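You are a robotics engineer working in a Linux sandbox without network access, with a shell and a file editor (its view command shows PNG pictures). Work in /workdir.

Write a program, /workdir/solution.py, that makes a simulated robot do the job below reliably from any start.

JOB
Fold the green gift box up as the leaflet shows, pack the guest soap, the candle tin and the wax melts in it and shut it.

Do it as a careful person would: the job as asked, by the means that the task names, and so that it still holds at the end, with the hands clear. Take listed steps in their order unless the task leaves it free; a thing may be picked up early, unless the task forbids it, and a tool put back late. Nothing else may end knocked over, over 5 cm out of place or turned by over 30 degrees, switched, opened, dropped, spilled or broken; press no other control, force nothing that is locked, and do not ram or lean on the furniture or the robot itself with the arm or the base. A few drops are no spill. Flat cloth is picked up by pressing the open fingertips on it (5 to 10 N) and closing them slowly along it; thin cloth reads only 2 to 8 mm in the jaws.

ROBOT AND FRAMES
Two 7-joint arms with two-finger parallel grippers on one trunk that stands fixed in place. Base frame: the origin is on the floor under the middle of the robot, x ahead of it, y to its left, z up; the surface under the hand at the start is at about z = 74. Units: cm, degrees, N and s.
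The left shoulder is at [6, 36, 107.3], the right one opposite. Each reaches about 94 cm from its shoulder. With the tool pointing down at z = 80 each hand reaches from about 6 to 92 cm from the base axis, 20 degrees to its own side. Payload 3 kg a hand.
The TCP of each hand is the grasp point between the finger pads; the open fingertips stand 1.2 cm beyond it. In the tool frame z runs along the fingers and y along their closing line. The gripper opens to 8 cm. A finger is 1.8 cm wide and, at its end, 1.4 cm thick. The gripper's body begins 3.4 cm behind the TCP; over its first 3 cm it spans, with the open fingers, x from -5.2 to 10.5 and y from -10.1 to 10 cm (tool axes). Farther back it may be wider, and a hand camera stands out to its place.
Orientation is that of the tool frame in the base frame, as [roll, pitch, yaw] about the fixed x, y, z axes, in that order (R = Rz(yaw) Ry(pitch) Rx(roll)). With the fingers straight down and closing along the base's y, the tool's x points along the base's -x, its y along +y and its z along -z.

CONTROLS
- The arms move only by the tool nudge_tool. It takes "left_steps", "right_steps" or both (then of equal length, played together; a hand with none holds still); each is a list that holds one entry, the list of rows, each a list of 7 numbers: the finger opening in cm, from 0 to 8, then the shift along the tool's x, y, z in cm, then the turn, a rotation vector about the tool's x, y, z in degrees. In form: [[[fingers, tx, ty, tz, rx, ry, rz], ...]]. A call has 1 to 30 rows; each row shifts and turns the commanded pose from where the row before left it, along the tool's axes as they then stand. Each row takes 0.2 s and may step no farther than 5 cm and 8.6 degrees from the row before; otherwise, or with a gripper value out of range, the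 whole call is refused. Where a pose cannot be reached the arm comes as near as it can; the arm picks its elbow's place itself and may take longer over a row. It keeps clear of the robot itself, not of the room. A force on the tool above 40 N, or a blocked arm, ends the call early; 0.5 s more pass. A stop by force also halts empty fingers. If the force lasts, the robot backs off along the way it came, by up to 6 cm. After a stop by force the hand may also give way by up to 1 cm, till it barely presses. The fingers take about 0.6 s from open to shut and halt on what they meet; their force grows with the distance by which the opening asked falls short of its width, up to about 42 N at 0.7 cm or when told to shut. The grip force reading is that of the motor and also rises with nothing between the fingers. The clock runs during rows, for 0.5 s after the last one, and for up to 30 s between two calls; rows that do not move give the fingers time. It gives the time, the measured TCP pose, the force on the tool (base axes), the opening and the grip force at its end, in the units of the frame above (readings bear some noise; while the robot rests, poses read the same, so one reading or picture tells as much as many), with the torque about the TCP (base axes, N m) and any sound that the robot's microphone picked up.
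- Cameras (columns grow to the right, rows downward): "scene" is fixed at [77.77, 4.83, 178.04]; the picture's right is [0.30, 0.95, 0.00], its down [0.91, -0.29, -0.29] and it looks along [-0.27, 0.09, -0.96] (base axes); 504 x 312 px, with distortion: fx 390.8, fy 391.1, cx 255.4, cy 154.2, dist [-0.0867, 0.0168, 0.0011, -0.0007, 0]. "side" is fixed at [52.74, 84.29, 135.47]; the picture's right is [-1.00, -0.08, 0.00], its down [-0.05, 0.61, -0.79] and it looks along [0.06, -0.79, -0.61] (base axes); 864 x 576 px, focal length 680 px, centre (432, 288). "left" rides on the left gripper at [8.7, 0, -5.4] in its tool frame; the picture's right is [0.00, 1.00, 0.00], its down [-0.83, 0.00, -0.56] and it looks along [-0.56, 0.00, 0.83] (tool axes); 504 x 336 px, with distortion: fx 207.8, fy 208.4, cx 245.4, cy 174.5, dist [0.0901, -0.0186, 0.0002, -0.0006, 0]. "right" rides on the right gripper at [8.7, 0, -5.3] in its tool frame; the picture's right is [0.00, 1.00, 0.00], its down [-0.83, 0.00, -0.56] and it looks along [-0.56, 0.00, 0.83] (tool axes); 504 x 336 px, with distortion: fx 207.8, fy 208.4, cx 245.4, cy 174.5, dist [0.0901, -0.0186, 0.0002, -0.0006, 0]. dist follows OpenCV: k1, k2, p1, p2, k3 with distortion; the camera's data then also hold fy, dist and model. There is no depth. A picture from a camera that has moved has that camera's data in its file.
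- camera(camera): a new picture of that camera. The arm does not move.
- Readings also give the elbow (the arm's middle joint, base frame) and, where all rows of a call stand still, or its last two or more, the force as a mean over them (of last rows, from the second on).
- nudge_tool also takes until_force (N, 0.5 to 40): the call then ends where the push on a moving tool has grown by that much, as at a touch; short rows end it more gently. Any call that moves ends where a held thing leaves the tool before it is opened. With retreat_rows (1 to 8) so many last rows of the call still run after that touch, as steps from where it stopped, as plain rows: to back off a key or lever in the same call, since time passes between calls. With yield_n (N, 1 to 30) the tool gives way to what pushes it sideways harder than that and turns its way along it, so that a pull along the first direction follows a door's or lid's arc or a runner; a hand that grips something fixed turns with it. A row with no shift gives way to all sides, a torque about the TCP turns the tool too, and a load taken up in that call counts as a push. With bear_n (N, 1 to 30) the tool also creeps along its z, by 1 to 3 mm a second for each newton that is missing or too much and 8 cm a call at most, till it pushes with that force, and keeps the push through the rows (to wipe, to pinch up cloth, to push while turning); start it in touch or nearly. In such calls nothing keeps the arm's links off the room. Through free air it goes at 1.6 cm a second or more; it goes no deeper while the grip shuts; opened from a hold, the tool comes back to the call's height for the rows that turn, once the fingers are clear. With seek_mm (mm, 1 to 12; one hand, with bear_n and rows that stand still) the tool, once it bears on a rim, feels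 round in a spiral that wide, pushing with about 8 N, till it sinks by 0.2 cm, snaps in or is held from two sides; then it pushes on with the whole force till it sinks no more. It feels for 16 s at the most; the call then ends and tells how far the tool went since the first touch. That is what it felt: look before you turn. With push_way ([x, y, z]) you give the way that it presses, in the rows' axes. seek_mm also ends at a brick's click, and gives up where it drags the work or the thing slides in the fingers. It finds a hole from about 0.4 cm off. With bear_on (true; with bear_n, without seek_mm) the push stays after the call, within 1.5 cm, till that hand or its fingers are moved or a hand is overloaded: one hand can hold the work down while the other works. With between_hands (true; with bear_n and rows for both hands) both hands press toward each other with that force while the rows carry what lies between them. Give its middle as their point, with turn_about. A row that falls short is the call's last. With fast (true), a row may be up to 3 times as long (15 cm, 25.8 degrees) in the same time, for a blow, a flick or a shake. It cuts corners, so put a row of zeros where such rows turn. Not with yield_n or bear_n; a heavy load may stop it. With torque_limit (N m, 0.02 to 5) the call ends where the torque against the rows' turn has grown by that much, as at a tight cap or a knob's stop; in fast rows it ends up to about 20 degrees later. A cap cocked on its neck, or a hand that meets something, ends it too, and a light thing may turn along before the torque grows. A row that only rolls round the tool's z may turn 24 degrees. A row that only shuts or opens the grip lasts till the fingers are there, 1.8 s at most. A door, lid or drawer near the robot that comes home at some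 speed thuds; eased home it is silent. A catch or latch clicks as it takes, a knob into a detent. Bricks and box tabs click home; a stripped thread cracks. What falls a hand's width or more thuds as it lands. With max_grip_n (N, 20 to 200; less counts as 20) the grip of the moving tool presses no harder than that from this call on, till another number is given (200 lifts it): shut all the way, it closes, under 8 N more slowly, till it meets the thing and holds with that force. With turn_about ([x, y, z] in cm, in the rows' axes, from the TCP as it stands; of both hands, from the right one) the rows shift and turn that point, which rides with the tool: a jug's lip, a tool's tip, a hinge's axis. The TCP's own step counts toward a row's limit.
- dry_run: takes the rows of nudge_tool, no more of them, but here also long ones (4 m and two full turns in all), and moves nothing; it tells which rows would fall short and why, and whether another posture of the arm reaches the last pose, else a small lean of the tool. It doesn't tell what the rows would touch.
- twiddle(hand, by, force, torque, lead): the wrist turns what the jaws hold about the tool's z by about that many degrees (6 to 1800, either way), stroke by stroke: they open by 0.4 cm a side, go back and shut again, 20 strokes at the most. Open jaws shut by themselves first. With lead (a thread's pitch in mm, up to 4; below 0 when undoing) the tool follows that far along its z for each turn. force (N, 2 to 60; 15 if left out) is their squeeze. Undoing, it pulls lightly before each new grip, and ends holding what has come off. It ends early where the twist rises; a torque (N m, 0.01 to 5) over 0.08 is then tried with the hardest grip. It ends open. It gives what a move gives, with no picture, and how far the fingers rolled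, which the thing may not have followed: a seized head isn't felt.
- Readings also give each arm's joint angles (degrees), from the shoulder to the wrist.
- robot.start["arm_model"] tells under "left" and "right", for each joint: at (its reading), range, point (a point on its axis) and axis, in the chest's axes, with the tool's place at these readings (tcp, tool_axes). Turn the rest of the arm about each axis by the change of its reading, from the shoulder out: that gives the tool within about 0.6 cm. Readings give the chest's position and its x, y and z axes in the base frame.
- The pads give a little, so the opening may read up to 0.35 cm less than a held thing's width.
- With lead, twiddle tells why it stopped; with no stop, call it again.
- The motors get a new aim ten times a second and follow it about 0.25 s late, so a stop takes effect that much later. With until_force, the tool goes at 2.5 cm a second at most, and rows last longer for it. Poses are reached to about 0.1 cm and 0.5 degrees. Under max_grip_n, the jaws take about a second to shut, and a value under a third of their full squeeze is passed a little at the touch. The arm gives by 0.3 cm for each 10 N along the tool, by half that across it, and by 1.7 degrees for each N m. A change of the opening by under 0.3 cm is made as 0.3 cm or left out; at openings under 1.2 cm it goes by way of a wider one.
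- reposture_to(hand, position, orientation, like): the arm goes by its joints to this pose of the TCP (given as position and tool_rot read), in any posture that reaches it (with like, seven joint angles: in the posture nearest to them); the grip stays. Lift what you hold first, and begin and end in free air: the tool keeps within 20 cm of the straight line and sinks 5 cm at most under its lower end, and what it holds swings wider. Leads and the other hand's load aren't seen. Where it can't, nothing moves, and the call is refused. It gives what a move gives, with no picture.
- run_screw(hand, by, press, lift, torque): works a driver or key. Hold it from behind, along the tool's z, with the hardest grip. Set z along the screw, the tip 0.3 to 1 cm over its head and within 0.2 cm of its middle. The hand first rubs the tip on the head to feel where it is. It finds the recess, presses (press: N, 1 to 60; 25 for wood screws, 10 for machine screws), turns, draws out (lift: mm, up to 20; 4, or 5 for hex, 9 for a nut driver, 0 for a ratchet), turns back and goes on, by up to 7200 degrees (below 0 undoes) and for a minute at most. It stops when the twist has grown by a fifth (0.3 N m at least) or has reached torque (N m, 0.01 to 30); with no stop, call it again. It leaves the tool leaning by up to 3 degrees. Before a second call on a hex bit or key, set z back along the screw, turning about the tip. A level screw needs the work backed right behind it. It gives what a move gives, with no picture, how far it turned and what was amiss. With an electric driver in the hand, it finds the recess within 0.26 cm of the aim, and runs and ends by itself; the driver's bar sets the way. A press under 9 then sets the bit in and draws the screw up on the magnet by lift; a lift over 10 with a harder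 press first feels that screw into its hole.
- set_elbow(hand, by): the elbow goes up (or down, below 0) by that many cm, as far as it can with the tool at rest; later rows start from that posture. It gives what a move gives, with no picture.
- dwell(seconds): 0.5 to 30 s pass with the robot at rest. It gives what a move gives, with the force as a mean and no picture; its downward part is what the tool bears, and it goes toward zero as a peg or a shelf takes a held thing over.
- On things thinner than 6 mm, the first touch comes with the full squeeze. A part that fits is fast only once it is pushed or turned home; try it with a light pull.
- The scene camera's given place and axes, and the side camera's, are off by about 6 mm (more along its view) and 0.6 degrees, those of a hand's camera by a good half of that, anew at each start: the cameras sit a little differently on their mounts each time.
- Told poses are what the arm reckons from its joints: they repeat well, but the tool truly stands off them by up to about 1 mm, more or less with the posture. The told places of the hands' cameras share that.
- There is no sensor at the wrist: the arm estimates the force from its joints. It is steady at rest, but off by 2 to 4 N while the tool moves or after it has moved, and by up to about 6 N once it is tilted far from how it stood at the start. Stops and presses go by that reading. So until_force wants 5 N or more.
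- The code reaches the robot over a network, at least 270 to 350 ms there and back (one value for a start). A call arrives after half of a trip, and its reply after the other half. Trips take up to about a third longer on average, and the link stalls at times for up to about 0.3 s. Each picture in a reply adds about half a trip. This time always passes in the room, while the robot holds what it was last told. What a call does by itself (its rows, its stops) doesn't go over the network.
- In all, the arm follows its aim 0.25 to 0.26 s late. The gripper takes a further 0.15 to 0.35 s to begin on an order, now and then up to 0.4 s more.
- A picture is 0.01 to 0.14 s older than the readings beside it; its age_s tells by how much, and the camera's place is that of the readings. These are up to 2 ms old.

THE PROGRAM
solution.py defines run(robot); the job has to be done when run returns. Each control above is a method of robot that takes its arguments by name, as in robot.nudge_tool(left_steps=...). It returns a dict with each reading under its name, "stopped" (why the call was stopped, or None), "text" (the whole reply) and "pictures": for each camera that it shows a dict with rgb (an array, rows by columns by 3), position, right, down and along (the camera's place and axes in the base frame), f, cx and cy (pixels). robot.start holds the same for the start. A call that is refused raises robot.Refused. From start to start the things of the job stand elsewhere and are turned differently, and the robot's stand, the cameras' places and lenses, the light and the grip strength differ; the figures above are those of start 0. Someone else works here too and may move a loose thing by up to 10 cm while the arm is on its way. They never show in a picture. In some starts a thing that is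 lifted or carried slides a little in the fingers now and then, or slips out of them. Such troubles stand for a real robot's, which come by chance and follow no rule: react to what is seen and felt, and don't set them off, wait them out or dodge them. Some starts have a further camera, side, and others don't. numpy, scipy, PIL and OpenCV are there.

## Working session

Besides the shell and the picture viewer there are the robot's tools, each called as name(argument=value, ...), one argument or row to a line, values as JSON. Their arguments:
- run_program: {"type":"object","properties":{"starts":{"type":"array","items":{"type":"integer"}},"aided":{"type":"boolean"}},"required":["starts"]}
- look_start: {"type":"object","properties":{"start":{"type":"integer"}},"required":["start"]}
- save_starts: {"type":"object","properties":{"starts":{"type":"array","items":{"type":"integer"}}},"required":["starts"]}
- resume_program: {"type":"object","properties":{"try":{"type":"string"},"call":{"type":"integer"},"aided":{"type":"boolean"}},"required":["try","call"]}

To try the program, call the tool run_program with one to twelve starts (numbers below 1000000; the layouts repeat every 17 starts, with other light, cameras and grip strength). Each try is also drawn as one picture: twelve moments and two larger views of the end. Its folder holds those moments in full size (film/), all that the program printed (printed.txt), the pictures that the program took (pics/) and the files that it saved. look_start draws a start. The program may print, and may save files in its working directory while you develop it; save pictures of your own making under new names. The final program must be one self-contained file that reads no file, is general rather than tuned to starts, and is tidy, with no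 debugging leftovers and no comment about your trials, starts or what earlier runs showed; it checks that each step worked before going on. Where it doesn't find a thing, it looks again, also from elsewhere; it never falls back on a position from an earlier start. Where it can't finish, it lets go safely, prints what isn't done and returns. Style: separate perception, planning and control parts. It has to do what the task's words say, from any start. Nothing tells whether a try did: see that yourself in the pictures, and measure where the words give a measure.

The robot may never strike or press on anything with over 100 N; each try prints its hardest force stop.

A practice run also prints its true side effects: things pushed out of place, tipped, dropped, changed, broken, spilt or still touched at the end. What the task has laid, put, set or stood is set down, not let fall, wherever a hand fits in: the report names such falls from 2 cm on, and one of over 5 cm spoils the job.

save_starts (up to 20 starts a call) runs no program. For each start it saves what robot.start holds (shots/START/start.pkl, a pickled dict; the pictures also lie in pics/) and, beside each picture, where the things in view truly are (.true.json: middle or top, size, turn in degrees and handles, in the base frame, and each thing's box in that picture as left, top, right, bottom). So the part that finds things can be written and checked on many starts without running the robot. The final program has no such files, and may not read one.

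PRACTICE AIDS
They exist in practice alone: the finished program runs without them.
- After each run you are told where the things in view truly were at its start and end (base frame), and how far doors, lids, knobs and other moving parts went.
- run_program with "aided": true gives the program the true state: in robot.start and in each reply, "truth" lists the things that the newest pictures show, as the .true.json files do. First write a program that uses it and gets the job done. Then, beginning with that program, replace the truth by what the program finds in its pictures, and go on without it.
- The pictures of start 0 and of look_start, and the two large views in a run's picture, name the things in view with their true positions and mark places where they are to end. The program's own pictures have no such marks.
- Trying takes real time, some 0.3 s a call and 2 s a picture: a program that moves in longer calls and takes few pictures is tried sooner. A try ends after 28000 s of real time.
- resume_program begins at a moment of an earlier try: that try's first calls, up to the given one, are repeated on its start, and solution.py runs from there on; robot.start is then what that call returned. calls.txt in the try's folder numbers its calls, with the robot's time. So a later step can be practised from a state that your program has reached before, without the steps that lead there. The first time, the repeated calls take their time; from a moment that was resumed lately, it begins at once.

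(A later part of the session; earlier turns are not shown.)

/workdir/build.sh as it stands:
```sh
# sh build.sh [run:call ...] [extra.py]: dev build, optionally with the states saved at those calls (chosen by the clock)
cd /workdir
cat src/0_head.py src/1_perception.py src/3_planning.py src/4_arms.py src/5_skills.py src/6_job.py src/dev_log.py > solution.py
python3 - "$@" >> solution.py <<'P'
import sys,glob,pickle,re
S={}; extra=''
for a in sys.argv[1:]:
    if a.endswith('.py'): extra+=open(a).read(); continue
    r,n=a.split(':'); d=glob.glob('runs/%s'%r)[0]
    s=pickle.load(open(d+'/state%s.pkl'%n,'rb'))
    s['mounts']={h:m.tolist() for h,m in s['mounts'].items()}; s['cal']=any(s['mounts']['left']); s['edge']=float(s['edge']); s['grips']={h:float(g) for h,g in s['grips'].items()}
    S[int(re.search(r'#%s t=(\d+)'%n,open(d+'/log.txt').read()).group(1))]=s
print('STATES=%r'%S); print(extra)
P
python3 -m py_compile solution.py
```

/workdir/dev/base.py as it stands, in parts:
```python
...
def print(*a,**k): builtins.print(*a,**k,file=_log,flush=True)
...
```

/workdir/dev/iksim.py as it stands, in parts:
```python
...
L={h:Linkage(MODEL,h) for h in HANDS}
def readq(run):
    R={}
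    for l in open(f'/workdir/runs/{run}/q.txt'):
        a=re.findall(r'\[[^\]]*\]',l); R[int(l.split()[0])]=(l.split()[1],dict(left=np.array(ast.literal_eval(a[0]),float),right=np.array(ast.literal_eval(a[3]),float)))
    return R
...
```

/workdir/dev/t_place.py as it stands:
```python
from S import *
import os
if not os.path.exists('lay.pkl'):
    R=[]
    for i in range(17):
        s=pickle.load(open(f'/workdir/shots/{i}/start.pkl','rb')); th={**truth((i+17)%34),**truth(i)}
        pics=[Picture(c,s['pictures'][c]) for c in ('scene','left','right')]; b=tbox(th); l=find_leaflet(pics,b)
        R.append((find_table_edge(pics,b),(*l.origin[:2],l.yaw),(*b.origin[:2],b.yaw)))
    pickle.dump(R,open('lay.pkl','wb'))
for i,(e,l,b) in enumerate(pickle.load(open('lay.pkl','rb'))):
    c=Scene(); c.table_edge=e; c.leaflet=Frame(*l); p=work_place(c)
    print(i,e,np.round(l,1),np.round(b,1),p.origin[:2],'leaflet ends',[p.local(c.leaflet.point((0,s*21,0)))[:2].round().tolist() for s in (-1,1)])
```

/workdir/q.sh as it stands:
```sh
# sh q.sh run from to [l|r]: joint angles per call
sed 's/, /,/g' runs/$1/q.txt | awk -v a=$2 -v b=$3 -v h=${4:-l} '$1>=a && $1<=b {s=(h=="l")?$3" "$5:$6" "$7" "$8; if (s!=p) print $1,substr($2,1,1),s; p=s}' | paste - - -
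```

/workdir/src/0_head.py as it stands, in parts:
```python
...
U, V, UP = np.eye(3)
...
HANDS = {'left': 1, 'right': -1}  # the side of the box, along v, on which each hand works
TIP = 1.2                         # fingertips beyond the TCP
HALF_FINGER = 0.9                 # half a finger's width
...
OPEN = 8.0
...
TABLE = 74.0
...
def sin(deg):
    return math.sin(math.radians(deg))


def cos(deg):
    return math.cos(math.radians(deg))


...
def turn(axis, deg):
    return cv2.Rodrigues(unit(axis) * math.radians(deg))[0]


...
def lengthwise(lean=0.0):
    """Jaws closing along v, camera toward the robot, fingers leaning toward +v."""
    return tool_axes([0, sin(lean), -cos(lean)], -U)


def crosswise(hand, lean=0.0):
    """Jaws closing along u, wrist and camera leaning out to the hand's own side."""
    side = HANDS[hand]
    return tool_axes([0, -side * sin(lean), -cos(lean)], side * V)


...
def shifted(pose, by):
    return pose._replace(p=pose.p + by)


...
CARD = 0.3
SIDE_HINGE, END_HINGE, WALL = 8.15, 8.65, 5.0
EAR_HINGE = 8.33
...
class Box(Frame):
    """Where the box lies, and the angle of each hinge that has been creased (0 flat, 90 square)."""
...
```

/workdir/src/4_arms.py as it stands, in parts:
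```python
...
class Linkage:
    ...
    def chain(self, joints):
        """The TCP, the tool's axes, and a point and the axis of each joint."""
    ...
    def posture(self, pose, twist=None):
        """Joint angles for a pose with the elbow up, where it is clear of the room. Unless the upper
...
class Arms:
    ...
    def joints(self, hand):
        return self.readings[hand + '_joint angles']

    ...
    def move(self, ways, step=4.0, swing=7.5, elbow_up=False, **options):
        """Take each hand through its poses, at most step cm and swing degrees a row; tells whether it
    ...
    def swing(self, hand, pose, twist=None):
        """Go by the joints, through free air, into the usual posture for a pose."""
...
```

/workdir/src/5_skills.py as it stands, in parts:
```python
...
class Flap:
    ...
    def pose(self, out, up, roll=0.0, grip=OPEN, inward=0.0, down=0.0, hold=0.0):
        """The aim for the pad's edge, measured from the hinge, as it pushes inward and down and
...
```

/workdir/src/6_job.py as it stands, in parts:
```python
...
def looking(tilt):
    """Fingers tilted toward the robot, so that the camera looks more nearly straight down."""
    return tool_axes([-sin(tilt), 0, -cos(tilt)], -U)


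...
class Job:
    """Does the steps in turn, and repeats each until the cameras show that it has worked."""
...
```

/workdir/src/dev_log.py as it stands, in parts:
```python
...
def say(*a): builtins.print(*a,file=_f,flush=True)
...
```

```bash
cd /workdir && echo "088_0"; sh q.sh 088_start0 175 200 l; echo "088_2"; sh q.sh 088_start2 225 250 l;  echo "088_1"; sh q.sh 088_start1 219 241 l; echo "088_3"; sh q.sh 088_start3 189 209 l; echo 088_7; sh q.sh 088_start7 155 175 l; echo 091; sh q.sh 091_start0 0 30 l
```

```text
088_0
176 n [22,-3,-6,150,18,30,-83] p[48,23,91]	180 n [39,4,2,162,100,14,-140] p[33,17,81]	181 n [39,4,2,162,99,15,-140] p[33,17,81]
182 n [-18,43,58,131,116,-19,-176] p[41,9,79]	183 n [-18,44,58,130,116,-20,-176] p[42,9,79]	184 n [-29,40,61,139,114,-16,-179] p[40,15,79]
185 n [-41,43,76,138,123,-27,-188] p[40,15,85]	186 n [-36,50,66,120,134,-33,-209] p[48,17,84]	188 n [-38,48,68,121,134,-33,-209] p[48,17,85]
189 n [-39,47,69,122,134,-33,-208] p[48,17,86]	191 n [-41,46,71,123,135,-33,-208] p[48,18,87]	192 n [-42,45,72,124,135,-33,-208] p[48,18,88]
088_2
226 n [21,-3,-4,150,18,30,-84] p[48,22,91]	230 n [37,4,4,161,100,14,-141] p[33,17,81]	231 n [37,4,4,162,98,15,-140] p[33,17,81]
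232 n [-18,44,59,131,114,-20,-175] p[41,9,79]	233 n [-19,45,60,130,114,-21,-176] p[42,9,79]	234 n [-29,42,62,139,114,-18,-179] p[40,15,79]
235 n [-41,44,77,138,122,-28,-187] p[40,15,85]	236 n [-36,50,66,120,133,-33,-209] p[48,17,84]	238 n [-38,49,68,121,133,-33,-209] p[48,17,85]
239 n [-39,47,69,122,134,-33,-208] p[48,17,86]	241 n [-41,46,71,123,134,-33,-208] p[48,17,87]	242 n [-42,45,73,124,135,-33,-208] p[47,17,88]
088_1
220 n [22,2,-8,143,20,33,-92] p[52,23,91]	221 n [22,2,-8,143,19,33,-92] p[52,23,91]	224 n [30,5,3,160,85,18,-140] p[36,19,81]
225 n [30,5,2,160,83,19,-138] p[36,19,81]	226 n [-4,25,38,145,54,5,-114] p[44,11,79]	227 n [-3,25,36,145,53,6,-113] p[44,11,79]
228 n [-15,23,41,150,56,7,-123] p[43,17,79]	229 n [-15,8,41,153,53,19,-115] p[44,17,85]	230 n [-6,39,20,108,18,33,-96] p[68,19,81]
231 n [-6,38,19,108,18,32,-96] p[68,19,81]	232 n [-1,37,24,120,21,20,-91] p[60,11,79]	233 n [-1,36,24,121,21,19,-92] p[60,11,79]
234 n [-7,35,24,123,22,21,-99] p[61,17,79]	235 n [-8,26,25,125,23,27,-96] p[61,17,85]	236 n [-17,8,23,125,26,48,-102] p[61,26,98]
237 r [-17,8,23,125,25,48,-102] p[61,26,98]	238 n [-6,13,16,113,0,74,10] p[57,27,98]	239 r [21,13,-13,113,6,74,5] p[57,27,98]
088_3
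190 n [22,11,-11,131,19,38,-93] p[58,24,91]	194 n [21,10,5,153,70,20,-132] p[42,19,81]	195 n [4,27,25,137,44,12,-107] p[50,11,79]
196 n [4,27,25,136,44,12,-107] p[50,11,79]	197 n [-5,24,28,142,47,13,-116] p[49,17,79]	198 n [-4,13,26,144,43,21,-109] p[49,17,85]
199 n [1,46,11,93,21,41,-97] p[74,19,81]	200 n [7,42,14,107,24,28,-94] p[66,11,79]	201 n [6,41,15,108,25,28,-94] p[66,11,79]
202 n [0,40,15,109,24,30,-100] p[67,17,79]	203 n [0,33,15,111,24,34,-97] p[67,17,85]	204 n [-8,17,13,112,23,52,-100] p[67,26,98]
206 n [9,23,-1,98,3,79,6] p[64,27,98]	207 r [30,24,-26,98,12,80,0] p[63,27,98]	
088_7
156 n [19,3,-7,142,18,32,-86] p[53,25,91]	160 n [26,7,7,157,89,15,-136] p[38,18,81]	161 n [-8,28,39,144,42,1,-98] p[47,11,79]
162 n [-8,29,39,144,42,1,-99] p[47,11,79]	163 n [-23,27,47,150,43,0,-106] p[45,17,79]	164 n [-29,12,54,153,46,12,-103] p[45,17,84]
165 n [-14,40,24,109,13,29,-89] p[69,22,81]	166 n [-5,39,25,119,16,18,-84] p[63,13,79]	167 n [-6,38,26,120,16,17,-84] p[62,13,79]
168 n [-13,37,27,122,16,18,-90] p[62,19,79]	169 n [-16,28,30,124,18,24,-88] p[62,19,85]	170 n [-26,8,30,126,26,45,-97] p[61,28,98]
171 r [-26,8,30,126,25,45,-97] p[61,28,98]	172 n [-15,13,22,114,0,73,15] p[58,29,98]	173 r [18,13,-12,113,7,74,10] p[58,29,98]
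091
1 n [22,-3,-6,150,18,30,-84] p[48,23,91]	2 r [49,-4,-33,150,15,29,-81] p[48,23,91]	6 n [68,4,-27,162,100,17,-140] p[33,17,81]
7 n [119,75,-75,148,116,79,-117] p[42,11,79]	11 n [122,74,-83,151,109,82,-117] p[41,13,83]	12 n [122,71,-113,156,81,93,-121] p[41,22,98]
14 n [83,76,-100,116,63,110,-31] p[53,27,98]	15 r [16,6,-8,123,6,71,11] p[53,27,98]	18 n [24,-3,-5,151,18,29,-79] p[47,21,91]
19 r [53,-4,-35,151,14,28,-76] p[47,21,91]	23 n [74,6,-27,160,104,16,-137] p[32,14,81]	24 n [-12,41,56,131,113,-18,-166] p[41,7,79]
25 n [-12,42,56,131,112,-18,-166] p[41,7,79]	26 n [-22,37,58,140,111,-14,-168] p[40,13,79]	27 n [-37,40,76,138,121,-25,-179] p[40,13,85]
28 n [-31,49,62,116,136,-33,-208] p[50,16,84]	30 n [-31,50,62,115,135,-32,-208] p[50,16,83]	
```

```bash
cd /workdir/dev && cat S.py | head -20; cat > t_ear2.py <<'E'
from iksim import *
def bend(q): return q[5]*cos(q[4]), q[5]*sin(q[4])
for x,y,yaw in ((45,3,6),(50,5.5,6),(54,6,-2)):
    box=Box(x,y,yaw)
    for lean,roll in ((22,0),(22,10),(12,0),(14,10),(22,16)):
        R=turn(V,roll)@crosswise('left',lean)
        o=[]
        for u,v,z in ((-13.4,12.5,3.8),(-7.7,4.3,3.8),(-8,11,3.8),(-8,11,10)):
            r=[]
            for tw in (0,30,60):
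                p=box.pose((u,v,z),R,6); q=L['left'].posture(p,tw); r.append('%3.0f/%3.0f'%bend(q))
            o.append(' '.join(r))
        print(x,lean,roll,np.round(R[:,2],2),' | '.join(o))
E
python3 t_ear2.py; python3 t_place.py 2>/dev/null | head -20
```

```text
from P import *
exec(''.join(open('/workdir/src/%s.py'%f).read() for f in ('3_planning','4_arms','5_skills','6_job')))
def log(*a): pass
45 22 0 [ 0.   -0.37 -0.93]  -6/ 13  -4/  8   1/ -1 |  -2/ 12  -0/  3  -3/-15 |  -3/ 15  -2/  7   3/ -7 |   3/ 15   3/ 15   3/ 15
45 22 10 [-0.16 -0.37 -0.91]   0/ 22   1/ 17   1/  7 |   5/ 21   5/ 12   2/  1 |   5/ 23   5/ 15   3/  1 |  13/ 23  13/ 23  13/ 23
45 12 0 [ 0.   -0.21 -0.98]  -1/  6   0/ -0  -3/-11 |   3/  7   1/ -1   2/-27 |   2/  7   0/  0  -4/ -3 |   9/  8   9/  9   9/ 10
45 14 10 [-0.17 -0.24 -0.96]   5/ 16   5/ 11   3/  2 |  11/ 17  10/  7  10/-24 |  10/ 17   9/ 10  10/-20 |  19/ 17  19/ 17  19/ 18
45 22 16 [-0.26 -0.37 -0.89]   5/ 27   6/ 21   6/ 11 |  10/ 26  11/ 17  11/-21 |  11/ 27  11/ 19  10/  1 |  19/ 27  19/ 27  19/ 26
50 22 0 [ 0.   -0.37 -0.93]  -3/ 16  -2/ 10   2/ -5 |   1/ 15   1/  5  -4/ -4 |   0/ 17   1/  9  -3/ -4 |   7/ 17   7/ 16   7/ 13
50 22 10 [-0.16 -0.37 -0.91]   5/ 23   6/ 17   5/  5 |   9/ 23  10/ 12   9/-23 |  10/ 24  10/ 15  10/-19 |  18/ 24  18/ 22  18/ 18
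50 12 0 [ 0.   -0.21 -0.98]   1/  8   1/  2  -4/ -4 |   6/  8   3/ -1   5/-28 |   4/  9   2/  1   4/-24 |  12/  9  12/  8  12/  6
50 14 10 [-0.17 -0.24 -0.96]  10/ 17   9/ 11   8/ -2 |  15/ 17  15/  6  15/-25 |  14/ 17  14/  9  14/-21 |  23/ 18  23/ 15  23/ 11
50 22 16 [-0.26 -0.37 -0.89]  12/ 27  12/ 20  11/  5 |  16/ 27  16/ 16  16/-21 |  17/ 27  17/ 18  17/-17 |  25/ 28  25/ 25  25/ 19
54 22 0 [ 0.   -0.37 -0.93]   4/ 20   4/ 12   1/  1 |   7/ 19   7/  8   6/-25 |   8/ 20   8/ 10   8/-23 |  15/ 21  15/ 16  15/  8
54 22 10 [-0.16 -0.37 -0.91]  16/ 24  16/ 16  16/-17 |  18/ 24  19/ 12  18/-23 |  20/ 25  20/ 13  20/-21 |  27/ 25  28/ 19  28/  7
54 12 0 [ 0.   -0.21 -0.98]   6/ 11   5/  3   6/-23 |  11/ 10  10/ -1  10/-30 |  10/ 11   9/  1  10/-28 |  18/ 11  18/  7  18/ -2
54 14 10 [-0.17 -0.24 -0.96]  18/ 17  18/  8  18/-20 |  22/ 17  23/  4  22/-28 |  23/ 17  23/  5  22/-26 |  31/ 17  31/ 11  31/ -1
54 22 16 [-0.26 -0.37 -0.89]  23/ 27  24/ 17  24/-14 |  25/ 28  26/ 13  26/-22 |  27/ 27  28/ 14  28/-21 |  35/ 27  35/ 20  36/  5
0 36.15 [ 75.4  27.6 -18. ] [54.9  8.1  4. ] [47.65  4.32] leaflet ends [[21.0, 4.0], [33.0, 44.0]]
1 35.05 [79.8 10.7  6. ] [ 57.3   4.2 -13. ] [51.05  6.  ] leaflet ends [[31.0, -15.0], [26.0, 26.0]]
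2 29.75 [74.5 21.1 13. ] [59.5 12.6  3. ] [47.5   4.25] leaflet ends [[32.0, -3.0], [21.0, 38.0]]
3 40.349999999999994 [88.6 18.2  6. ] [ 65.1   7.7 -12. ] [56.35  6.  ] leaflet ends [[35.0, -7.0], [29.0, 34.0]]
4 31.25 [ 78.   10.3 -13. ] [54.5  0.8 12. ] [49.  5.] leaflet ends [[25.0, -14.0], [33.0, 27.0]]
5 35.15 [82.9  9.8  8. ] [51.4  7.3 -8. ] [51.15  6.  ] leaflet ends [[35.0, -16.0], [28.0, 26.0]]
6 34.75 [ 80.  14. -14.] [58. -5. -2.] [50.75  5.88] leaflet ends [[25.0, -11.0], [33.0, 30.0]]
7 41.55 [79.3 28.6 -7. ] [60.3 12.1  7. ] [53.05  6.  ] leaflet ends [[24.0, 3.0], [27.0, 44.0]]
8 44.65 [89.4 16.4  5. ] [61.9 11.9 -6. ] [60.65  6.  ] leaflet ends [[31.0, -9.0], [26.0, 32.0]]
9 45.05 [86.8 24.2 13. ] [66.3 14.7  2. ] [60.55  6.  ] leaflet ends [[31.0, -1.0], [20.0, 39.0]]
10 40.150000000000006 [83.9 18.2  4. ] [68.9  3.2 11. ] [56.15  6.  ] leaflet ends [[30.0, -8.0], [25.0, 34.0]]
11 39.05 [86.3 19.3 -5. ] [ 58.8  12.3 -12. ] [55.05  6.  ] leaflet ends [[30.0, -7.0], [32.0, 35.0]]
12 31.15 [76.4  5.4 12. ] [58.4 11.4  7. ] [48.   4.5] leaflet ends [[33.0, -18.0], [23.0, 22.0]]
13 30.15 [ 73.4  26.5 -17. ] [46.4 10.  -7. ] [43.5  2.5] leaflet ends [[24.0, 5.0], [34.0, 45.0]]
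14 35.15 [73.9 11.2  1. ] [57.9 -1.8  8. ] [48.65  4.82] leaflet ends [[26.0, -14.0], [24.0, 28.0]]
15 44.650000000000006 [90.9 10.4 12. ] [72.4 14.4 -7. ] [60.65  6.  ] leaflet ends [[35.0, -15.0], [25.0, 26.0]]
16 44.650000000000006 [87.9 19.8  0. ] [ 64.9   9.3 -25. ] [60.65  6.  ] leaflet ends [[27.0, -6.0], [26.0, 36.0]]
```

```bash
cd /workdir && grep -nE "^== turn the (back|front) ears" runs/088_start13/log.txt runs/087_start6/log.txt runs/087_start9/log.txt; sh q.sh 088_start13 158 178 l; sh q.sh 088_start13 158 165 r; sh q.sh 088_start13 178 200 r; sed -n 180,183p runs/088_start0/q.txt; cat dev/x_roll.py | head -20
```

```text
runs/088_start13/log.txt:70:== turn the back ears in 0 #155 t=315
runs/088_start13/log.txt:75:== turn the front ears in 0 #175 t=363
runs/087_start6/log.txt:66:== turn the back ears in 0 #149 t=313
runs/087_start6/log.txt:71:== turn the front ears in 0 #170 t=365
runs/087_start9/log.txt:67:== turn the back ears in 0 #154 t=326
runs/087_start9/log.txt:72:== turn the front ears in 0 #176 t=381
158 n [18,-7,0,154,19,30,-87] p[45,22,91]	160 n [41,1,3,167,101,15,-145] p[29,18,81]	161 n [41,1,3,167,100,16,-144] p[29,17,81]
162 n [41,17,4,148,92,14,-135] p[37,9,79]	163 n [41,17,4,147,92,15,-135] p[37,9,79]	164 n [37,14,1,154,94,17,-144] p[36,15,79]
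165 n [37,0,0,161,72,19,-122] p[36,15,85]	166 n [26,30,-10,120,51,35,-116] p[61,17,81]	167 n [33,29,-3,128,60,24,-116] p[53,9,79]
168 n [32,28,-2,128,61,23,-116] p[53,9,79]	169 n [29,27,-6,131,62,26,-123] p[54,15,79]	170 n [31,18,-9,134,52,30,-114] p[54,15,85]
171 n [26,-3,-17,138,30,46,-103] p[54,24,98]	173 n [19,2,-8,127,5,70,9] p[51,26,98]	177 n [30,21,-3,147,5,13,23] p[45,16,78]
178 n [30,24,-2,146,5,10,23] p[45,16,76]		
158 n [42,28,-4,138,8,15,30] e[23,-22,131] p[45,-7,76]	159 n [42,28,-4,138,8,14,30] e[23,-22,131] p[45,-7,76]	
178 n [38,-3,-10,150,17,29,-76] e[12,-33,139] p[45,-15,91]	180 n [54,6,1,159,104,12,-138] e[13,-26,138] p[29,-10,81]	181 n [53,22,0,140,89,13,-124] e[18,-21,134] p[37,-2,79]
182 n [53,22,0,140,88,13,-124] e[18,-21,134] p[37,-2,79]	183 n [49,18,-2,147,94,15,-134] e[18,-23,135] p[36,-8,79]	184 n [50,5,-3,154,72,15,-113] e[13,-28,138] p[36,-8,85]
185 n [38,33,-16,116,54,35,-110] e[26,-23,130] p[61,-10,81]	186 n [38,33,-16,115,55,35,-111] e[26,-23,129] p[61,-10,81]	187 n [44,33,-8,121,62,25,-109] e[24,-20,129] p[53,-2,79]
188 n [44,32,-8,122,62,24,-109] e[24,-20,130] p[53,-2,79]	189 n [41,30,-10,125,64,26,-116] e[24,-22,130] p[54,-8,79]	190 n [43,22,-14,129,55,29,-108] e[21,-24,134] p[54,-8,85]
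191 n [45,4,-19,131,34,40,-88] e[15,-31,138] p[54,-8,98]	192 r [43,12,-15,115,13,72,22] e[18,-28,137] p[51,-8,98]	196 n [40,21,-6,144,25,14,10] e[21,-25,134] p[45,-12,78]
197 n [40,21,-6,144,25,14,11] e[21,-25,134] p[45,-12,78]	198 n [38,25,-3,143,27,11,9] e[23,-24,133] p[45,-12,76]	199 n [38,26,-3,143,27,10,9] e[23,-23,132] p[45,-12,76]
200 n [39,26,-3,142,26,11,10] e[23,-23,132] p[45,-11,76]		
def roll_front(arms, box):
    def inner_pad(v, z, lean, grip=5.3, thick=0.0):
        return box.pose((0, v, z), lengthwise(lean), grip, (0, grip / 2 + thick, TIP))
    arms.reach({'right': [inner_pad(-17, 12, 20), inner_pad(-17.5, 6.8, 20)]})
    arms.move({'right': [inner_pad(-9.5, 6.8, 20), inner_pad(-7.2, 6.6, 20)]}, step=0.6)
    log('over')
    way = ((-7.1, 6.1, 20, 5.3), (-7.0, 5.6, 20, 5.3), (-6.9, 5.1, 20, 5.3), (-6.9, 4.7, 20, 5.3), (-6.9, 4.3, 20, 5.3), (-6.6, 4.1, 10, 3.4), (-6.2, 3.9, 0, 2.8), (-5.4, 3, 0, 3.5),
           (-5.6, 1.8, 0, 3.3), (-6.4, 1.4, 0, 2.4), (-7.2, 1.4, 0, 1.6))
    for place in way:
        arms.move({'right': [inner_pad(*place)] * 2}, step=0.4)
        log(str(place), np.round(true_box().local(arms.where('right',(0,arms.width('right')/2,TIP)))[1:],2))
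def _do(s):
    stage(s,'lock the front wall',0); lock_front(s.arms,s.scene.box)
Job.do=_do
```

```bash
cd /workdir && grep -E "^(181|182) " runs/088_start0/q.txt; grep -E "^(194|195|199|200) " runs/088_start3/q.txt; echo; sh q.sh 088_start1 241 258 r;  sh q.sh 088_start3 209 224 r; sh q.sh 088_start7 175 190 r; sh q.sh 087_start6 149 165 l; sh q.sh 087_start9 154 170 l
```

```text
181 nudge_tool [39, 4, 2, 162, 99, 15, -140] e[14, 29, 138] p[33, 17, 81] [52, 35, -16, 126, 24, 22, 11] e[23, -18, 129] p[51, -6, 76]
182 nudge_tool [-18, 43, 58, 131, 116, -19, -176] e[32, 37, 127] p[41, 9, 79] [52, 35, -16, 126, 24, 22, 11] e[23, -18, 129] p[51, -6, 76]
194 nudge_tool [21, 10, 5, 153, 70, 20, -132] e[19, 30, 137] p[42, 19, 81] [52, 42, -20, 112, 27, 31, 12] e[25, -17, 125] p[58, -5, 76]
195 nudge_tool [4, 27, 25, 137, 44, 12, -107] e[27, 31, 132] p[50, 11, 79] [52, 42, -20, 112, 27, 31, 12] e[25, -17, 125] p[58, -5, 76]
199 nudge_tool [1, 46, 11, 93, 21, 41, -97] e[34, 34, 124] p[74, 19, 81] [52, 42, -20, 112, 27, 31, 12] e[25, -17, 125] p[58, -5, 75]
200 nudge_tool [7, 42, 14, 107, 24, 28, -94] e[32, 31, 126] p[66, 11, 79] [52, 42, -20, 112, 27, 31, 12] e[25, -17, 125] p[58, -5, 75]

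242 n [42,8,-16,136,21,33,-82] e[17,-30,138] p[52,-13,91]	246 n [42,12,5,151,87,14,-129] e[16,-26,137] p[36,-9,81]	247 n [42,12,4,151,85,14,-126] e[16,-26,137] p[36,-8,81]
248 n [46,27,0,132,72,16,-113] e[21,-20,132] p[44,0,79]	249 n [46,27,0,131,71,16,-112] e[21,-20,132] p[44,0,79]	250 n [41,23,0,138,77,17,-123] e[21,-23,133] p[44,-6,79]
251 n [43,12,-3,143,62,20,-108] e[17,-26,136] p[44,-6,85]	252 n [32,42,-13,99,48,41,-104] e[30,-23,125] p[68,-8,81]	253 n [33,42,-13,99,48,41,-104] e[30,-23,125] p[68,-8,81]
254 n [40,40,-8,107,52,30,-101] e[27,-20,126] p[60,0,79]	255 n [40,40,-8,108,52,30,-101] e[27,-20,126] p[60,0,79]	256 n [36,38,-9,112,54,31,-108] e[28,-22,127] p[61,-6,79]
257 n [38,30,-12,114,48,35,-102] e[25,-23,131] p[61,-6,85]	258 n [40,16,-16,115,35,46,-89] e[20,-28,136] p[61,-7,98]	
210 n [37,16,-14,125,21,38,-84] e[20,-28,136] p[58,-13,91]	214 n [32,16,8,145,71,15,-119] e[19,-26,136] p[42,-8,81]	215 n [38,31,2,125,58,18,-105] e[24,-21,130] p[50,0,79]
216 n [38,31,2,124,58,19,-105] e[24,-21,130] p[50,0,79]	217 n [33,27,2,131,64,19,-115] e[24,-24,132] p[49,-6,79]	218 n [36,18,-1,135,54,23,-104] e[20,-26,135] p[49,-6,85]
219 n [26,50,-10,84,41,46,-98] e[33,-24,121] p[74,-8,81]	220 n [34,47,-6,95,44,35,-96] e[30,-21,123] p[66,0,79]	221 n [34,46,-6,96,44,34,-96] e[30,-21,123] p[66,0,79]
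222 n [29,44,-6,100,44,35,-101] e[31,-23,124] p[67,-6,79]	223 n [31,37,-9,102,42,39,-98] e[28,-24,128] p[67,-6,85]	224 n [32,24,-12,102,33,50,-88] e[24,-27,133] p[67,-6,98]
176 n [39,17,-15,123,22,40,-90] e[20,-27,135] p[58,-11,91]	180 n [34,15,4,146,67,19,-123] e[19,-26,136] p[42,-9,81]	181 n [34,15,4,146,66,19,-123] e[19,-26,136] p[42,-9,81]
182 n [40,30,1,126,57,21,-110] e[23,-21,131] p[48,0,79]	183 n [41,30,0,126,58,22,-111] e[23,-21,130] p[49,0,79]	184 n [36,26,0,132,61,22,-119] e[23,-24,132] p[49,-6,79]
185 n [38,17,-3,135,52,26,-110] e[20,-26,135] p[48,-6,85]	186 n [29,52,-10,80,40,50,-101] e[33,-23,120] p[73,-5,81]	187 n [29,52,-10,80,40,49,-101] e[33,-23,120] p[73,-5,81]
188 n [36,47,-6,94,43,37,-100] e[30,-20,123] p[64,2,79]	189 n [36,46,-6,96,43,37,-100] e[29,-20,123] p[64,2,79]	190 n [32,45,-8,98,45,38,-106] e[30,-22,124] p[66,-4,79]
150 n [22,2,-7,144,18,32,-86] p[51,23,91]	155 n [31,6,5,159,88,16,-136] p[36,17,81]	156 n [-4,27,39,145,51,2,-106] p[44,10,79]
157 n [-3,27,38,144,50,2,-106] p[45,10,79]	158 n [-18,25,46,150,54,1,-115] p[43,16,79]	159 n [-20,9,49,153,54,14,-109] p[43,16,85]
160 n [-9,38,22,111,16,30,-92] p[68,20,81]	161 n [-1,37,24,121,20,18,-87] p[60,11,79]	162 n [-1,37,24,121,20,17,-87] p[60,11,79]
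163 n [-9,35,26,124,20,19,-93] p[61,17,79]	164 n [-9,26,26,126,23,25,-92] p[61,17,85]	165 n [-18,6,24,128,27,46,-98] p[60,26,98]
155 n [20,14,-9,127,19,38,-88] p[60,24,91]	156 n [20,14,-9,127,19,38,-87] p[60,24,91]	159 n [16,13,10,149,68,17,-123] p[45,18,81]
160 n [16,13,10,148,69,18,-124] p[45,18,81]	161 n [3,30,24,132,38,11,-97] p[54,11,79]	162 n [3,31,24,131,37,12,-97] p[54,11,79]
163 n [-6,28,27,137,42,11,-107] p[53,17,79]	164 n [-5,17,26,140,40,19,-102] p[52,17,85]	165 n [-2,49,13,88,18,41,-92] p[77,21,81]
166 n [-2,49,12,87,18,41,-91] p[77,22,81]	167 n [5,45,15,101,21,29,-87] p[70,13,79]	168 n [4,44,15,102,22,28,-88] p[69,13,79]
169 n [-1,43,15,104,24,30,-94] p[70,19,79]	170 n [-1,36,15,107,23,34,-92] p[70,19,85]	
```

```bash
cd /workdir && cat > dev/x_ear.py <<'E'
def _do(s):
    arms=s.arms; s.scene.box=Box(55,8,4)
    for bx,pins in (((50,5.5,7),(-11,-12.5,-14,-16)),((44,2.5,7),(-12.5,-14)),((47,6,-6),(-12.5,-14)),((55,8,7),(-12.5,-14)),((61,6,0),(-12.5,-14))):
        box=Box(*bx)
        for v in pins:
            try:
                arms.move({h:[shifted(arms.aim[h],(TABLE+20-arms.aim[h].p[2])*UP)] for h in HANDS})
                arms.swing('right',box.pose((5,-12,23),looking(20),OPEN))
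                arms.swing('left',box.pose((0,18,16),crosswise('left',10),OPEN))
                arms.move({'right':[box.pose((0,v,z),lengthwise(),OPEN) for z in (10,0.9)]})
                hand,side,end,wide='left',-1,1,6.5
                def pad(inward, beyond, grip=wide, z=3.5):
                    at = (side * (SIDE_HINGE - inward + grip / 2), end * (EAR_HINGE + beyond), z + 0.34)
                    return box.pose(at, crosswise(hand, 22), grip, (-HALF_FINGER, 0, TIP))
                def swung(angle, reach=4.4):
                    lag = np.interp(angle, [60, 110], [1.3, 0])
                    return pad(reach * sin(angle) - CARD / 2 * cos(angle) - lag, reach * cos(angle) + CARD / 2 * sin(angle))
                arms.move({hand: [pad(-4.6, 4.2, z=7.3), pad(-4.6, 4.2, z=6.2)]}); a=np.round(arms.joints(hand))
                arms.move({hand: [pad(-4.6, 4.2)] + [swung(a) for a in range(10, 121, 10)] + [pad(3.3, -4)]}, step=1)
                say('EAR',bx,v,a,np.round(arms.joints(hand)),arms.readings['text'][:0])
                arms.move({hand:[swung(a) for a in (120,90,60,30,0)]+[pad(-4.6,4.2,z=8)]},step=2)
            except Setback as e: say('EAR',bx,v,'SETBACK',str(e)[:100])
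Job.do=_do
E
sh build.sh dev/x_ear.py
```

```text
(no output)
```

run_program(
  starts=[0],
  aided=true,
)

```text
start 0: the program ran to its end; ended at 253 s after 84 calls; force stops 0; side effects: none; picture: runs/093_start0/film.png
truly, at the start (base frame, cm): green gift box middle [54.9, 8.1, 74.1], turned 4.0 degrees; guest soap middle [69.3, -9.3, 75.1], turned -18.0 degrees; green gift box inside top [54.9, 8.3, 74.3], turned 4.0 degrees; candle tin middle [51.2, -20.0, 75.1], turned -138.0 degrees; wax melts middle [61.3, -27.9, 75.0], turned -2.0 degrees; green gift box right back ear middle [64.7, 20.0, 74.1], turned to 0.0 degrees (shut 90.0, open 0.0); green gift box back wall middle [54.1, 19.2, 74.1], turned to -0.0 degrees (shut 90.0, open 0.0); green gift box right lid wing middle [62.9, 30.9, 74.1], turned to 0.0 degrees (shut 90.0, open 0.0); gift box leaflet middle [83.7, 25.0, 87.3], turned -107.0 degrees; green gift box lid middle [53.3, 29.9, 74.1], turned to 0.0 degrees (shut 90.0, open 0.0); green gift box right side middle [65.5, 8.9, 74.1], turned to -0.0 degrees (shut 90.0, open 0.0); green gift box left back ear middle [43.5, 18.4, 74.1], turned to 0.0 degrees (shut 90.0, open 0.0); green gift box left lid wing middle [43.7, 29.5, 74.1], turned to 0.0 degrees (shut 90.0, open 0.0); green gift box lid flap middle [52.6, 40.0, 74.1], turned to 0.0 degrees (shut 90.0, open 0.0); green gift box left side middle [44.2, 7.3, 74.1], turned to -0.0 degrees (shut 90.0, open 0.0); green gift box inner wall middle [56.1, -8.7, 74.1], turned to 0.0 degrees (shut 90.0, open 0.0)
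truly, at the end (base frame, cm): green gift box middle [54.9, 8.1, 74.1], turned 4.0 degrees; guest soap middle [69.3, -9.3, 75.1], turned -18.0 degrees; green gift box inside top [54.9, 8.3, 74.3], turned 4.0 degrees; candle tin middle [51.2, -20.0, 75.1], turned -138.0 degrees; wax melts middle [61.3, -27.9, 75.0], turned -2.0 degrees; green gift box inner wall middle [56.1, -8.7, 74.1], turned to 0.0 degrees (shut 90.0, open 0.0); green gift box wall top middle [55.9, -5.9, 74.1], turned to -0.0 degrees (shut 90.0, open 0.0); green gift box front wall middle [55.7, -3.1, 74.1], turned to -0.0 degrees (shut 90.0, open 0.0); green gift box right front ear middle [66.3, -2.4, 74.1], turned to -0.0 degrees (shut 90.0, open 0.0); green gift box left back ear middle [43.5, 18.4, 74.1], turned to 0.0 degrees (shut 90.0, open 0.0); green gift box back wall middle [54.1, 19.2, 74.1], turned to -0.0 degrees (shut 90.0, open 0.0); green gift box left lid wing middle [43.7, 29.5, 74.1], turned to 0.0 degrees (shut 90.0, open 0.0); green gift box left side middle [44.2, 7.3, 74.1], turned to -0.0 degrees (shut 90.0, open 0.0); green gift box lid middle [53.3, 29.9, 74.1], turned to 0.0 degrees (shut 90.0, open 0.0); green gift box left front ear middle [45.1, -3.9, 74.1], turned to -0.0 degrees (shut 90.0, open 0.0); green gift box right side middle [65.5, 8.9, 74.1], turned to -0.0 degrees (shut 90.0, open 0.0)
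truly, parts that move: green gift box right back ear turns from 90 (shut) to 0 (open) degrees: 0 at the start, 0 to 0 on the way, 0 at the end; green gift box back wall turns from 90 (shut) to 0 (open) degrees: -0 at the start, -0 to -0 on the way, -0 at the end; green gift box right lid wing turns from 90 (shut) to 0 (open) degrees: 0 at the start, 0 to 0 on the way, 0 at the end; green gift box lid turns from 90 (shut) to 0 (open) degrees: 0 at the start, 0 to 0 on the way, 0 at the end; green gift box right side turns from 90 (shut) to 0 (open) degrees: -0 at the start, -0 to -0 on the way, -0 at the end; green gift box left back ear turns from 90 (shut) to 0 (open) degrees: 0 at the start, 0 to 0 on the way, 0 at the end; green gift box left lid wing turns from 90 (shut) to 0 (open) degrees: 0 at the start, 0 to 0 on the way, 0 at the end; green gift box lid flap turns from 90 (shut) to 0 (open) degrees: 0 at the start, 0 to 0 on the way, 0 at the end
The box is folded, packed and shut.
```

```bash
cd /workdir && grep -E "^(EAR|STOP|SHORT|REF)" runs/093_start0/log.txt | sed -E 's/\. +/,/g; s/ +/ /g' | cut -c1-200
```

```text
EAR (50, 5.5, 7) -11 [ 35,4,6,162,100,14,-141.] [ -18,42,59,133,112,-19,-171.] 
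EAR (50, 5.5, 7) -12.5 [ 33,4,8,162,101,14,-141.] [ -19,43,60,134,109,-19,-168.] 
EAR (50, 5.5, 7) -14 [ 31,3,10,163,100,14,-140.] [ -5,26,45,146,70,-2,-119.] 
EAR (50, 5.5, 7) -16 [ 32,4,10,162,102,14,-143.] [ 32,20,9,144,90,12,-131.] 
EAR (44, 2.5, 7) -12.5 [ 54,2,-0,164,119,12,-147.] [ 53,18,-3,146,105,13,-135.] 
EAR (44, 2.5, 7) -14 [ 56,2,-2,164,120,12,-147.] [ 53,18,-2,146,105,13,-135.] 
EAR (47, 6, -6) -12.5 [ 33,0,-2,167,81,20,-144.] [ 31,17,6,148,79,17,-136.] 
EAR (47, 6, -6) -14 [ 25,1,6,166,82,20,-144.] [ 31,17,7,148,79,17,-136.] 
EAR (55, 8, 7) -12.5 [ 19,6,12,159,87,16,-137.] [ -6,26,37,144,54,3,-110.] 
EAR (55, 8, 7) -14 [ 16,7,15,159,86,15,-137.] [ 17,22,16,141,71,11,-122.] 
EAR (61, 6, 0) -12.5 [ 21,12,2,149,66,21,-129.] [ 16,28,11,131,53,18,-114.] 
EAR (61, 6, 0) -14 [ 22,13,2,149,66,21,-130.] [ 28,27,0,130,59,22,-118.] 
```

```bash
cd /workdir/dev && cat > t_ear3.py <<'E'
from iksim import *
def segs(h,q):
    t,T,pts,ax=L[h].chain(q); return {'fore':(pts[3],pts[5]),'wrist':(pts[5],pts[6]),'hand':(pts[6],t-4*T[:,2])}
def d(a,b):
    s=np.linspace(0,1,25)[:,None]; A=a[0]+s*(a[1]-a[0]); B=b[0]+s*(b[1]-b[0]); return np.linalg.norm(A[:,None]-B[None],axis=2).min()
def gaps(ql,qr):
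    A,B=segs('left',ql),segs('right',qr); o=sorted((d(A[a],B[b]),a,b) for a in A for b in B); return ' '.join('%s-%s %.1f'%(a,b,x) for x,a,b in o[:3])
R=readq('093_start0')
for n,(name,q) in R.items():
    p=L['left'].chain(q['left'])[0]
    if p[2]<80: print(n,q['left'].astype(int).tolist(),q['right'].astype(int).tolist(),gaps(q['left'],q['right']))
box=Box(50,5.5,7)
for v in (-11,-13,-16):
  for tw in (-20,0,20):
    qr=L['right'].posture(box.pose((0,v,0.3),lengthwise(),8),tw)
    for lean in (22,30):
        ql=L['left'].posture(box.pose((-7.7,4.3,3.8),crosswise('left',lean),6),5)
        print(v,tw,lean,np.round(L['right'].chain(qr)[2][3]),gaps(ql,qr))
E
python3 t_ear3.py; cd ..; for r in 088_start0 088_start2 088_start1 088_start3 088_start7 088_start13; do echo $r; grep -E "^(SEEN|==)" runs/$r/log.txt | awk '/^==/{s=$2" "$3" "$4} /^SEEN/{gsub(/\[ +/,"["); print s": "$3,$4,$5}' | head -12 | tr '\n' ';' | sed 's/  */ /g'; echo; done
```

```text
6 [-18, 42, 59, 133, 112, -19, -171] [56, 35, -19, 124, 27, 25, 8] fore-fore 17.3 wrist-fore 17.3 fore-wrist 17.4
13 [-19, 43, 60, 134, 109, -19, -168] [55, 34, -20, 126, 28, 24, 6] fore-fore 19.4 wrist-fore 19.4 fore-wrist 19.4
20 [-5, 26, 45, 146, 70, -2, -119] [53, 34, -19, 127, 28, 23, 5] hand-hand 22.3 hand-wrist 22.4 wrist-wrist 23.9
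27 [32, 20, 9, 144, 90, 12, -131] [52, 33, -19, 129, 29, 22, 2] hand-hand 24.4 hand-wrist 24.7 wrist-fore 24.9
34 [53, 18, -3, 146, 105, 13, -135] [41, 26, -6, 140, 10, 14, 19] hand-hand 21.2 hand-wrist 21.6 wrist-wrist 23.4
41 [53, 18, -2, 146, 105, 13, -135] [42, 26, -8, 141, 14, 14, 14] hand-hand 22.5 hand-wrist 22.8 wrist-wrist 24.5
48 [31, 17, 6, 148, 79, 17, -136] [47, 28, -9, 136, 13, 17, 33] hand-hand 21.9 hand-wrist 22.2 wrist-hand 24.0
55 [31, 17, 7, 148, 79, 17, -136] [46, 27, -8, 138, 15, 16, 31] hand-hand 21.9 hand-wrist 22.3 wrist-hand 24.1
62 [-6, 26, 37, 144, 54, 3, -110] [55, 41, -21, 114, 28, 30, 6] hand-hand 20.6 hand-wrist 20.9 wrist-wrist 22.3
69 [17, 22, 16, 141, 71, 11, -122] [55, 40, -23, 115, 29, 30, 4] hand-hand 22.4 hand-wrist 22.7 wrist-wrist 24.0
76 [16, 28, 11, 131, 53, 18, -114] [51, 44, -23, 107, 29, 34, 10] hand-hand 21.6 hand-wrist 22.1 wrist-wrist 23.5
83 [28, 27, 0, 130, 59, 22, -118] [50, 44, -23, 109, 29, 33, 8] hand-hand 22.7 hand-wrist 22.8 wrist-wrist 24.4
-11 -20 22 [ 22. -17. 128.] hand-hand 18.9 hand-wrist 19.1 wrist-fore 20.2
-11 -20 30 [ 22. -17. 128.] hand-hand 19.5 hand-wrist 19.7 wrist-fore 21.5
-11 0 22 [ 26. -22. 129.] hand-hand 18.9 hand-wrist 19.1 wrist-wrist 21.1
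-11 0 30 [ 26. -22. 129.] hand-hand 19.5 hand-wrist 19.7 wrist-hand 22.4
-11 20 22 [ 30. -28. 128.] hand-hand 18.9 hand-wrist 19.1 wrist-hand 21.1
-11 20 30 [ 30. -28. 128.] hand-hand 19.5 hand-wrist 19.7 wrist-hand 22.4
-13 -20 22 [ 22. -17. 129.] hand-hand 20.7 hand-wrist 20.8 wrist-fore 21.8
-13 -20 30 [ 22. -17. 129.] hand-hand 21.3 hand-wrist 21.5 wrist-fore 23.1
-13 0 22 [ 26. -23. 129.] hand-hand 20.7 hand-wrist 20.9 wrist-wrist 23.0
-13 0 30 [ 26. -23. 129.] hand-hand 21.3 hand-wrist 21.6 wrist-hand 24.2
-13 20 22 [ 30. -29. 129.] hand-hand 20.7 hand-wrist 20.9 wrist-hand 23.0
-13 20 30 [ 30. -29. 129.] hand-hand 21.3 hand-wrist 21.6 wrist-hand 24.2
-16 -20 22 [ 23. -18. 129.] hand-hand 23.5 hand-wrist 23.6 wrist-fore 24.2
-16 -20 30 [ 23. -18. 129.] hand-hand 24.2 hand-wrist 24.3 wrist-fore 25.5
-16 0 22 [ 27. -24. 130.] hand-hand 23.5 hand-wrist 23.7 wrist-wrist 25.8
-16 0 30 [ 27. -24. 130.] hand-hand 24.2 hand-wrist 24.4 wrist-hand 27.1
-16 20 22 [ 30. -31. 129.] hand-hand 23.5 hand-wrist 23.7 wrist-hand 25.8
-16 20 30 [ 30. -31. 129.] hand-hand 24.2 hand-wrist 24.4 wrist-hand 27.1
088_start0
measure how the: [54.78 8.31] 3.8;measure how the: [54.99 8.03] 4.3;find the items: [54.98 8.04] 4.3;find the items: [49.05 5.06] 0.9;break the creases: [49.71 4.84] 2.1;find the items: [49.69 4.87] 2.1;find the items: [50.33 4.89] 3.6;break the creases: [50.06 4.68] 4.3;stand the sides: [50.01 4.72] 5.8;
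088_start2
measure how the: [59.94 12.8 ];measure how the: [59.55 12.71] 2.7;find the items: [59.56 12.7 ];find the items: [59.55 12.7 ];find the items: [49.37 6.05] -0.1;bring the blank: [48.38 4.84] -1.1;break the creases: [49.2 4.69] 0.1;stand the wings: [50.01 4.56] 1.6;break the creases: [49.89 4.32] 2.7;find the items: [49.9 4.28] 2.8;find the items: [49.81 4.31] 5.0;
088_start1
measure how the: [57.07 4.07] -12.9;measure how the: [57.31 4.05] -13.0;find the items: [57.32 4.06] -13.1;find the items: [51.39 5.61] -8.1;bring the blank: [51.05 5.81] -6.9;bring the blank: [50.91 5.91] -6.1;bring the blank: [50.93 5.9 ];break the creases: [51.5 5.7] -4.8;stand the wings: [52.26 5.56] -2.8;break the creases: [52.24 5.55] -2.8;break the creases: [52.1 5.33] -1.8;find the items: [52.11 5.33] -1.8;
088_start3
measure how the: [65.14 7.61] -12.2;measure how the: [65.25 7.65] -12.3;find the items: [65.26 7.64] -12.3;find the items: [56.82 6.36] -7.9;bring the blank: [56.27 6.08] -6.5;bring the blank: [56.24 6.05] -6.0;break the creases: [56.98 5.76] -5.2;find the items: [56.96 5.78] -5.3;find the items: [57.95 5.62] -3.2;break the creases: [58.04 5.35] -2.0;stand the sides: [58.06 5.47] 0.1;turn the back: [58.12 5.47] -0.0;
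088_start7
measure how the: [60.25 12.16] 6.8;measure how the: [60.34 12.13] 6.8;find the items: [60.36 12.12] 6.9;find the items: [53.92 7.02] 1.5;break the creases: [54.51 6.81] 2.9;stand the wings: [55.39 6.85] 4.8;break the creases: [55.34 6.52] 5.9;stand the sides: [55.32 6.64] 7.6;turn the back: [55.54 6.73] 7.5;turn the front: [55.61 6.75] 7.6;break the creases: [55.47 7.25] 7.3;crease the front: [55.62 7.27] 7.3;
088_start13
measure how the: [46.24 9.95] -6.8;measure how the: [46.4 10.01] -7.0;find the items: [46.41 10.01] -7.0;find the items: [44.22 4.01] -4.5;break the creases: [45.04 3.9 ];stand the wings: [45.44 3.82] -2.0;break the creases: [45.21 3.6 ];stand the sides: [45.06 3.6 ];turn the back: [45.17 3.59] -0.2;turn the front: [45.19 3.63] -0.5;break the creases: [45.26 2.96] -0.5;crease the front: [45.33 3.29] -0.5;
```

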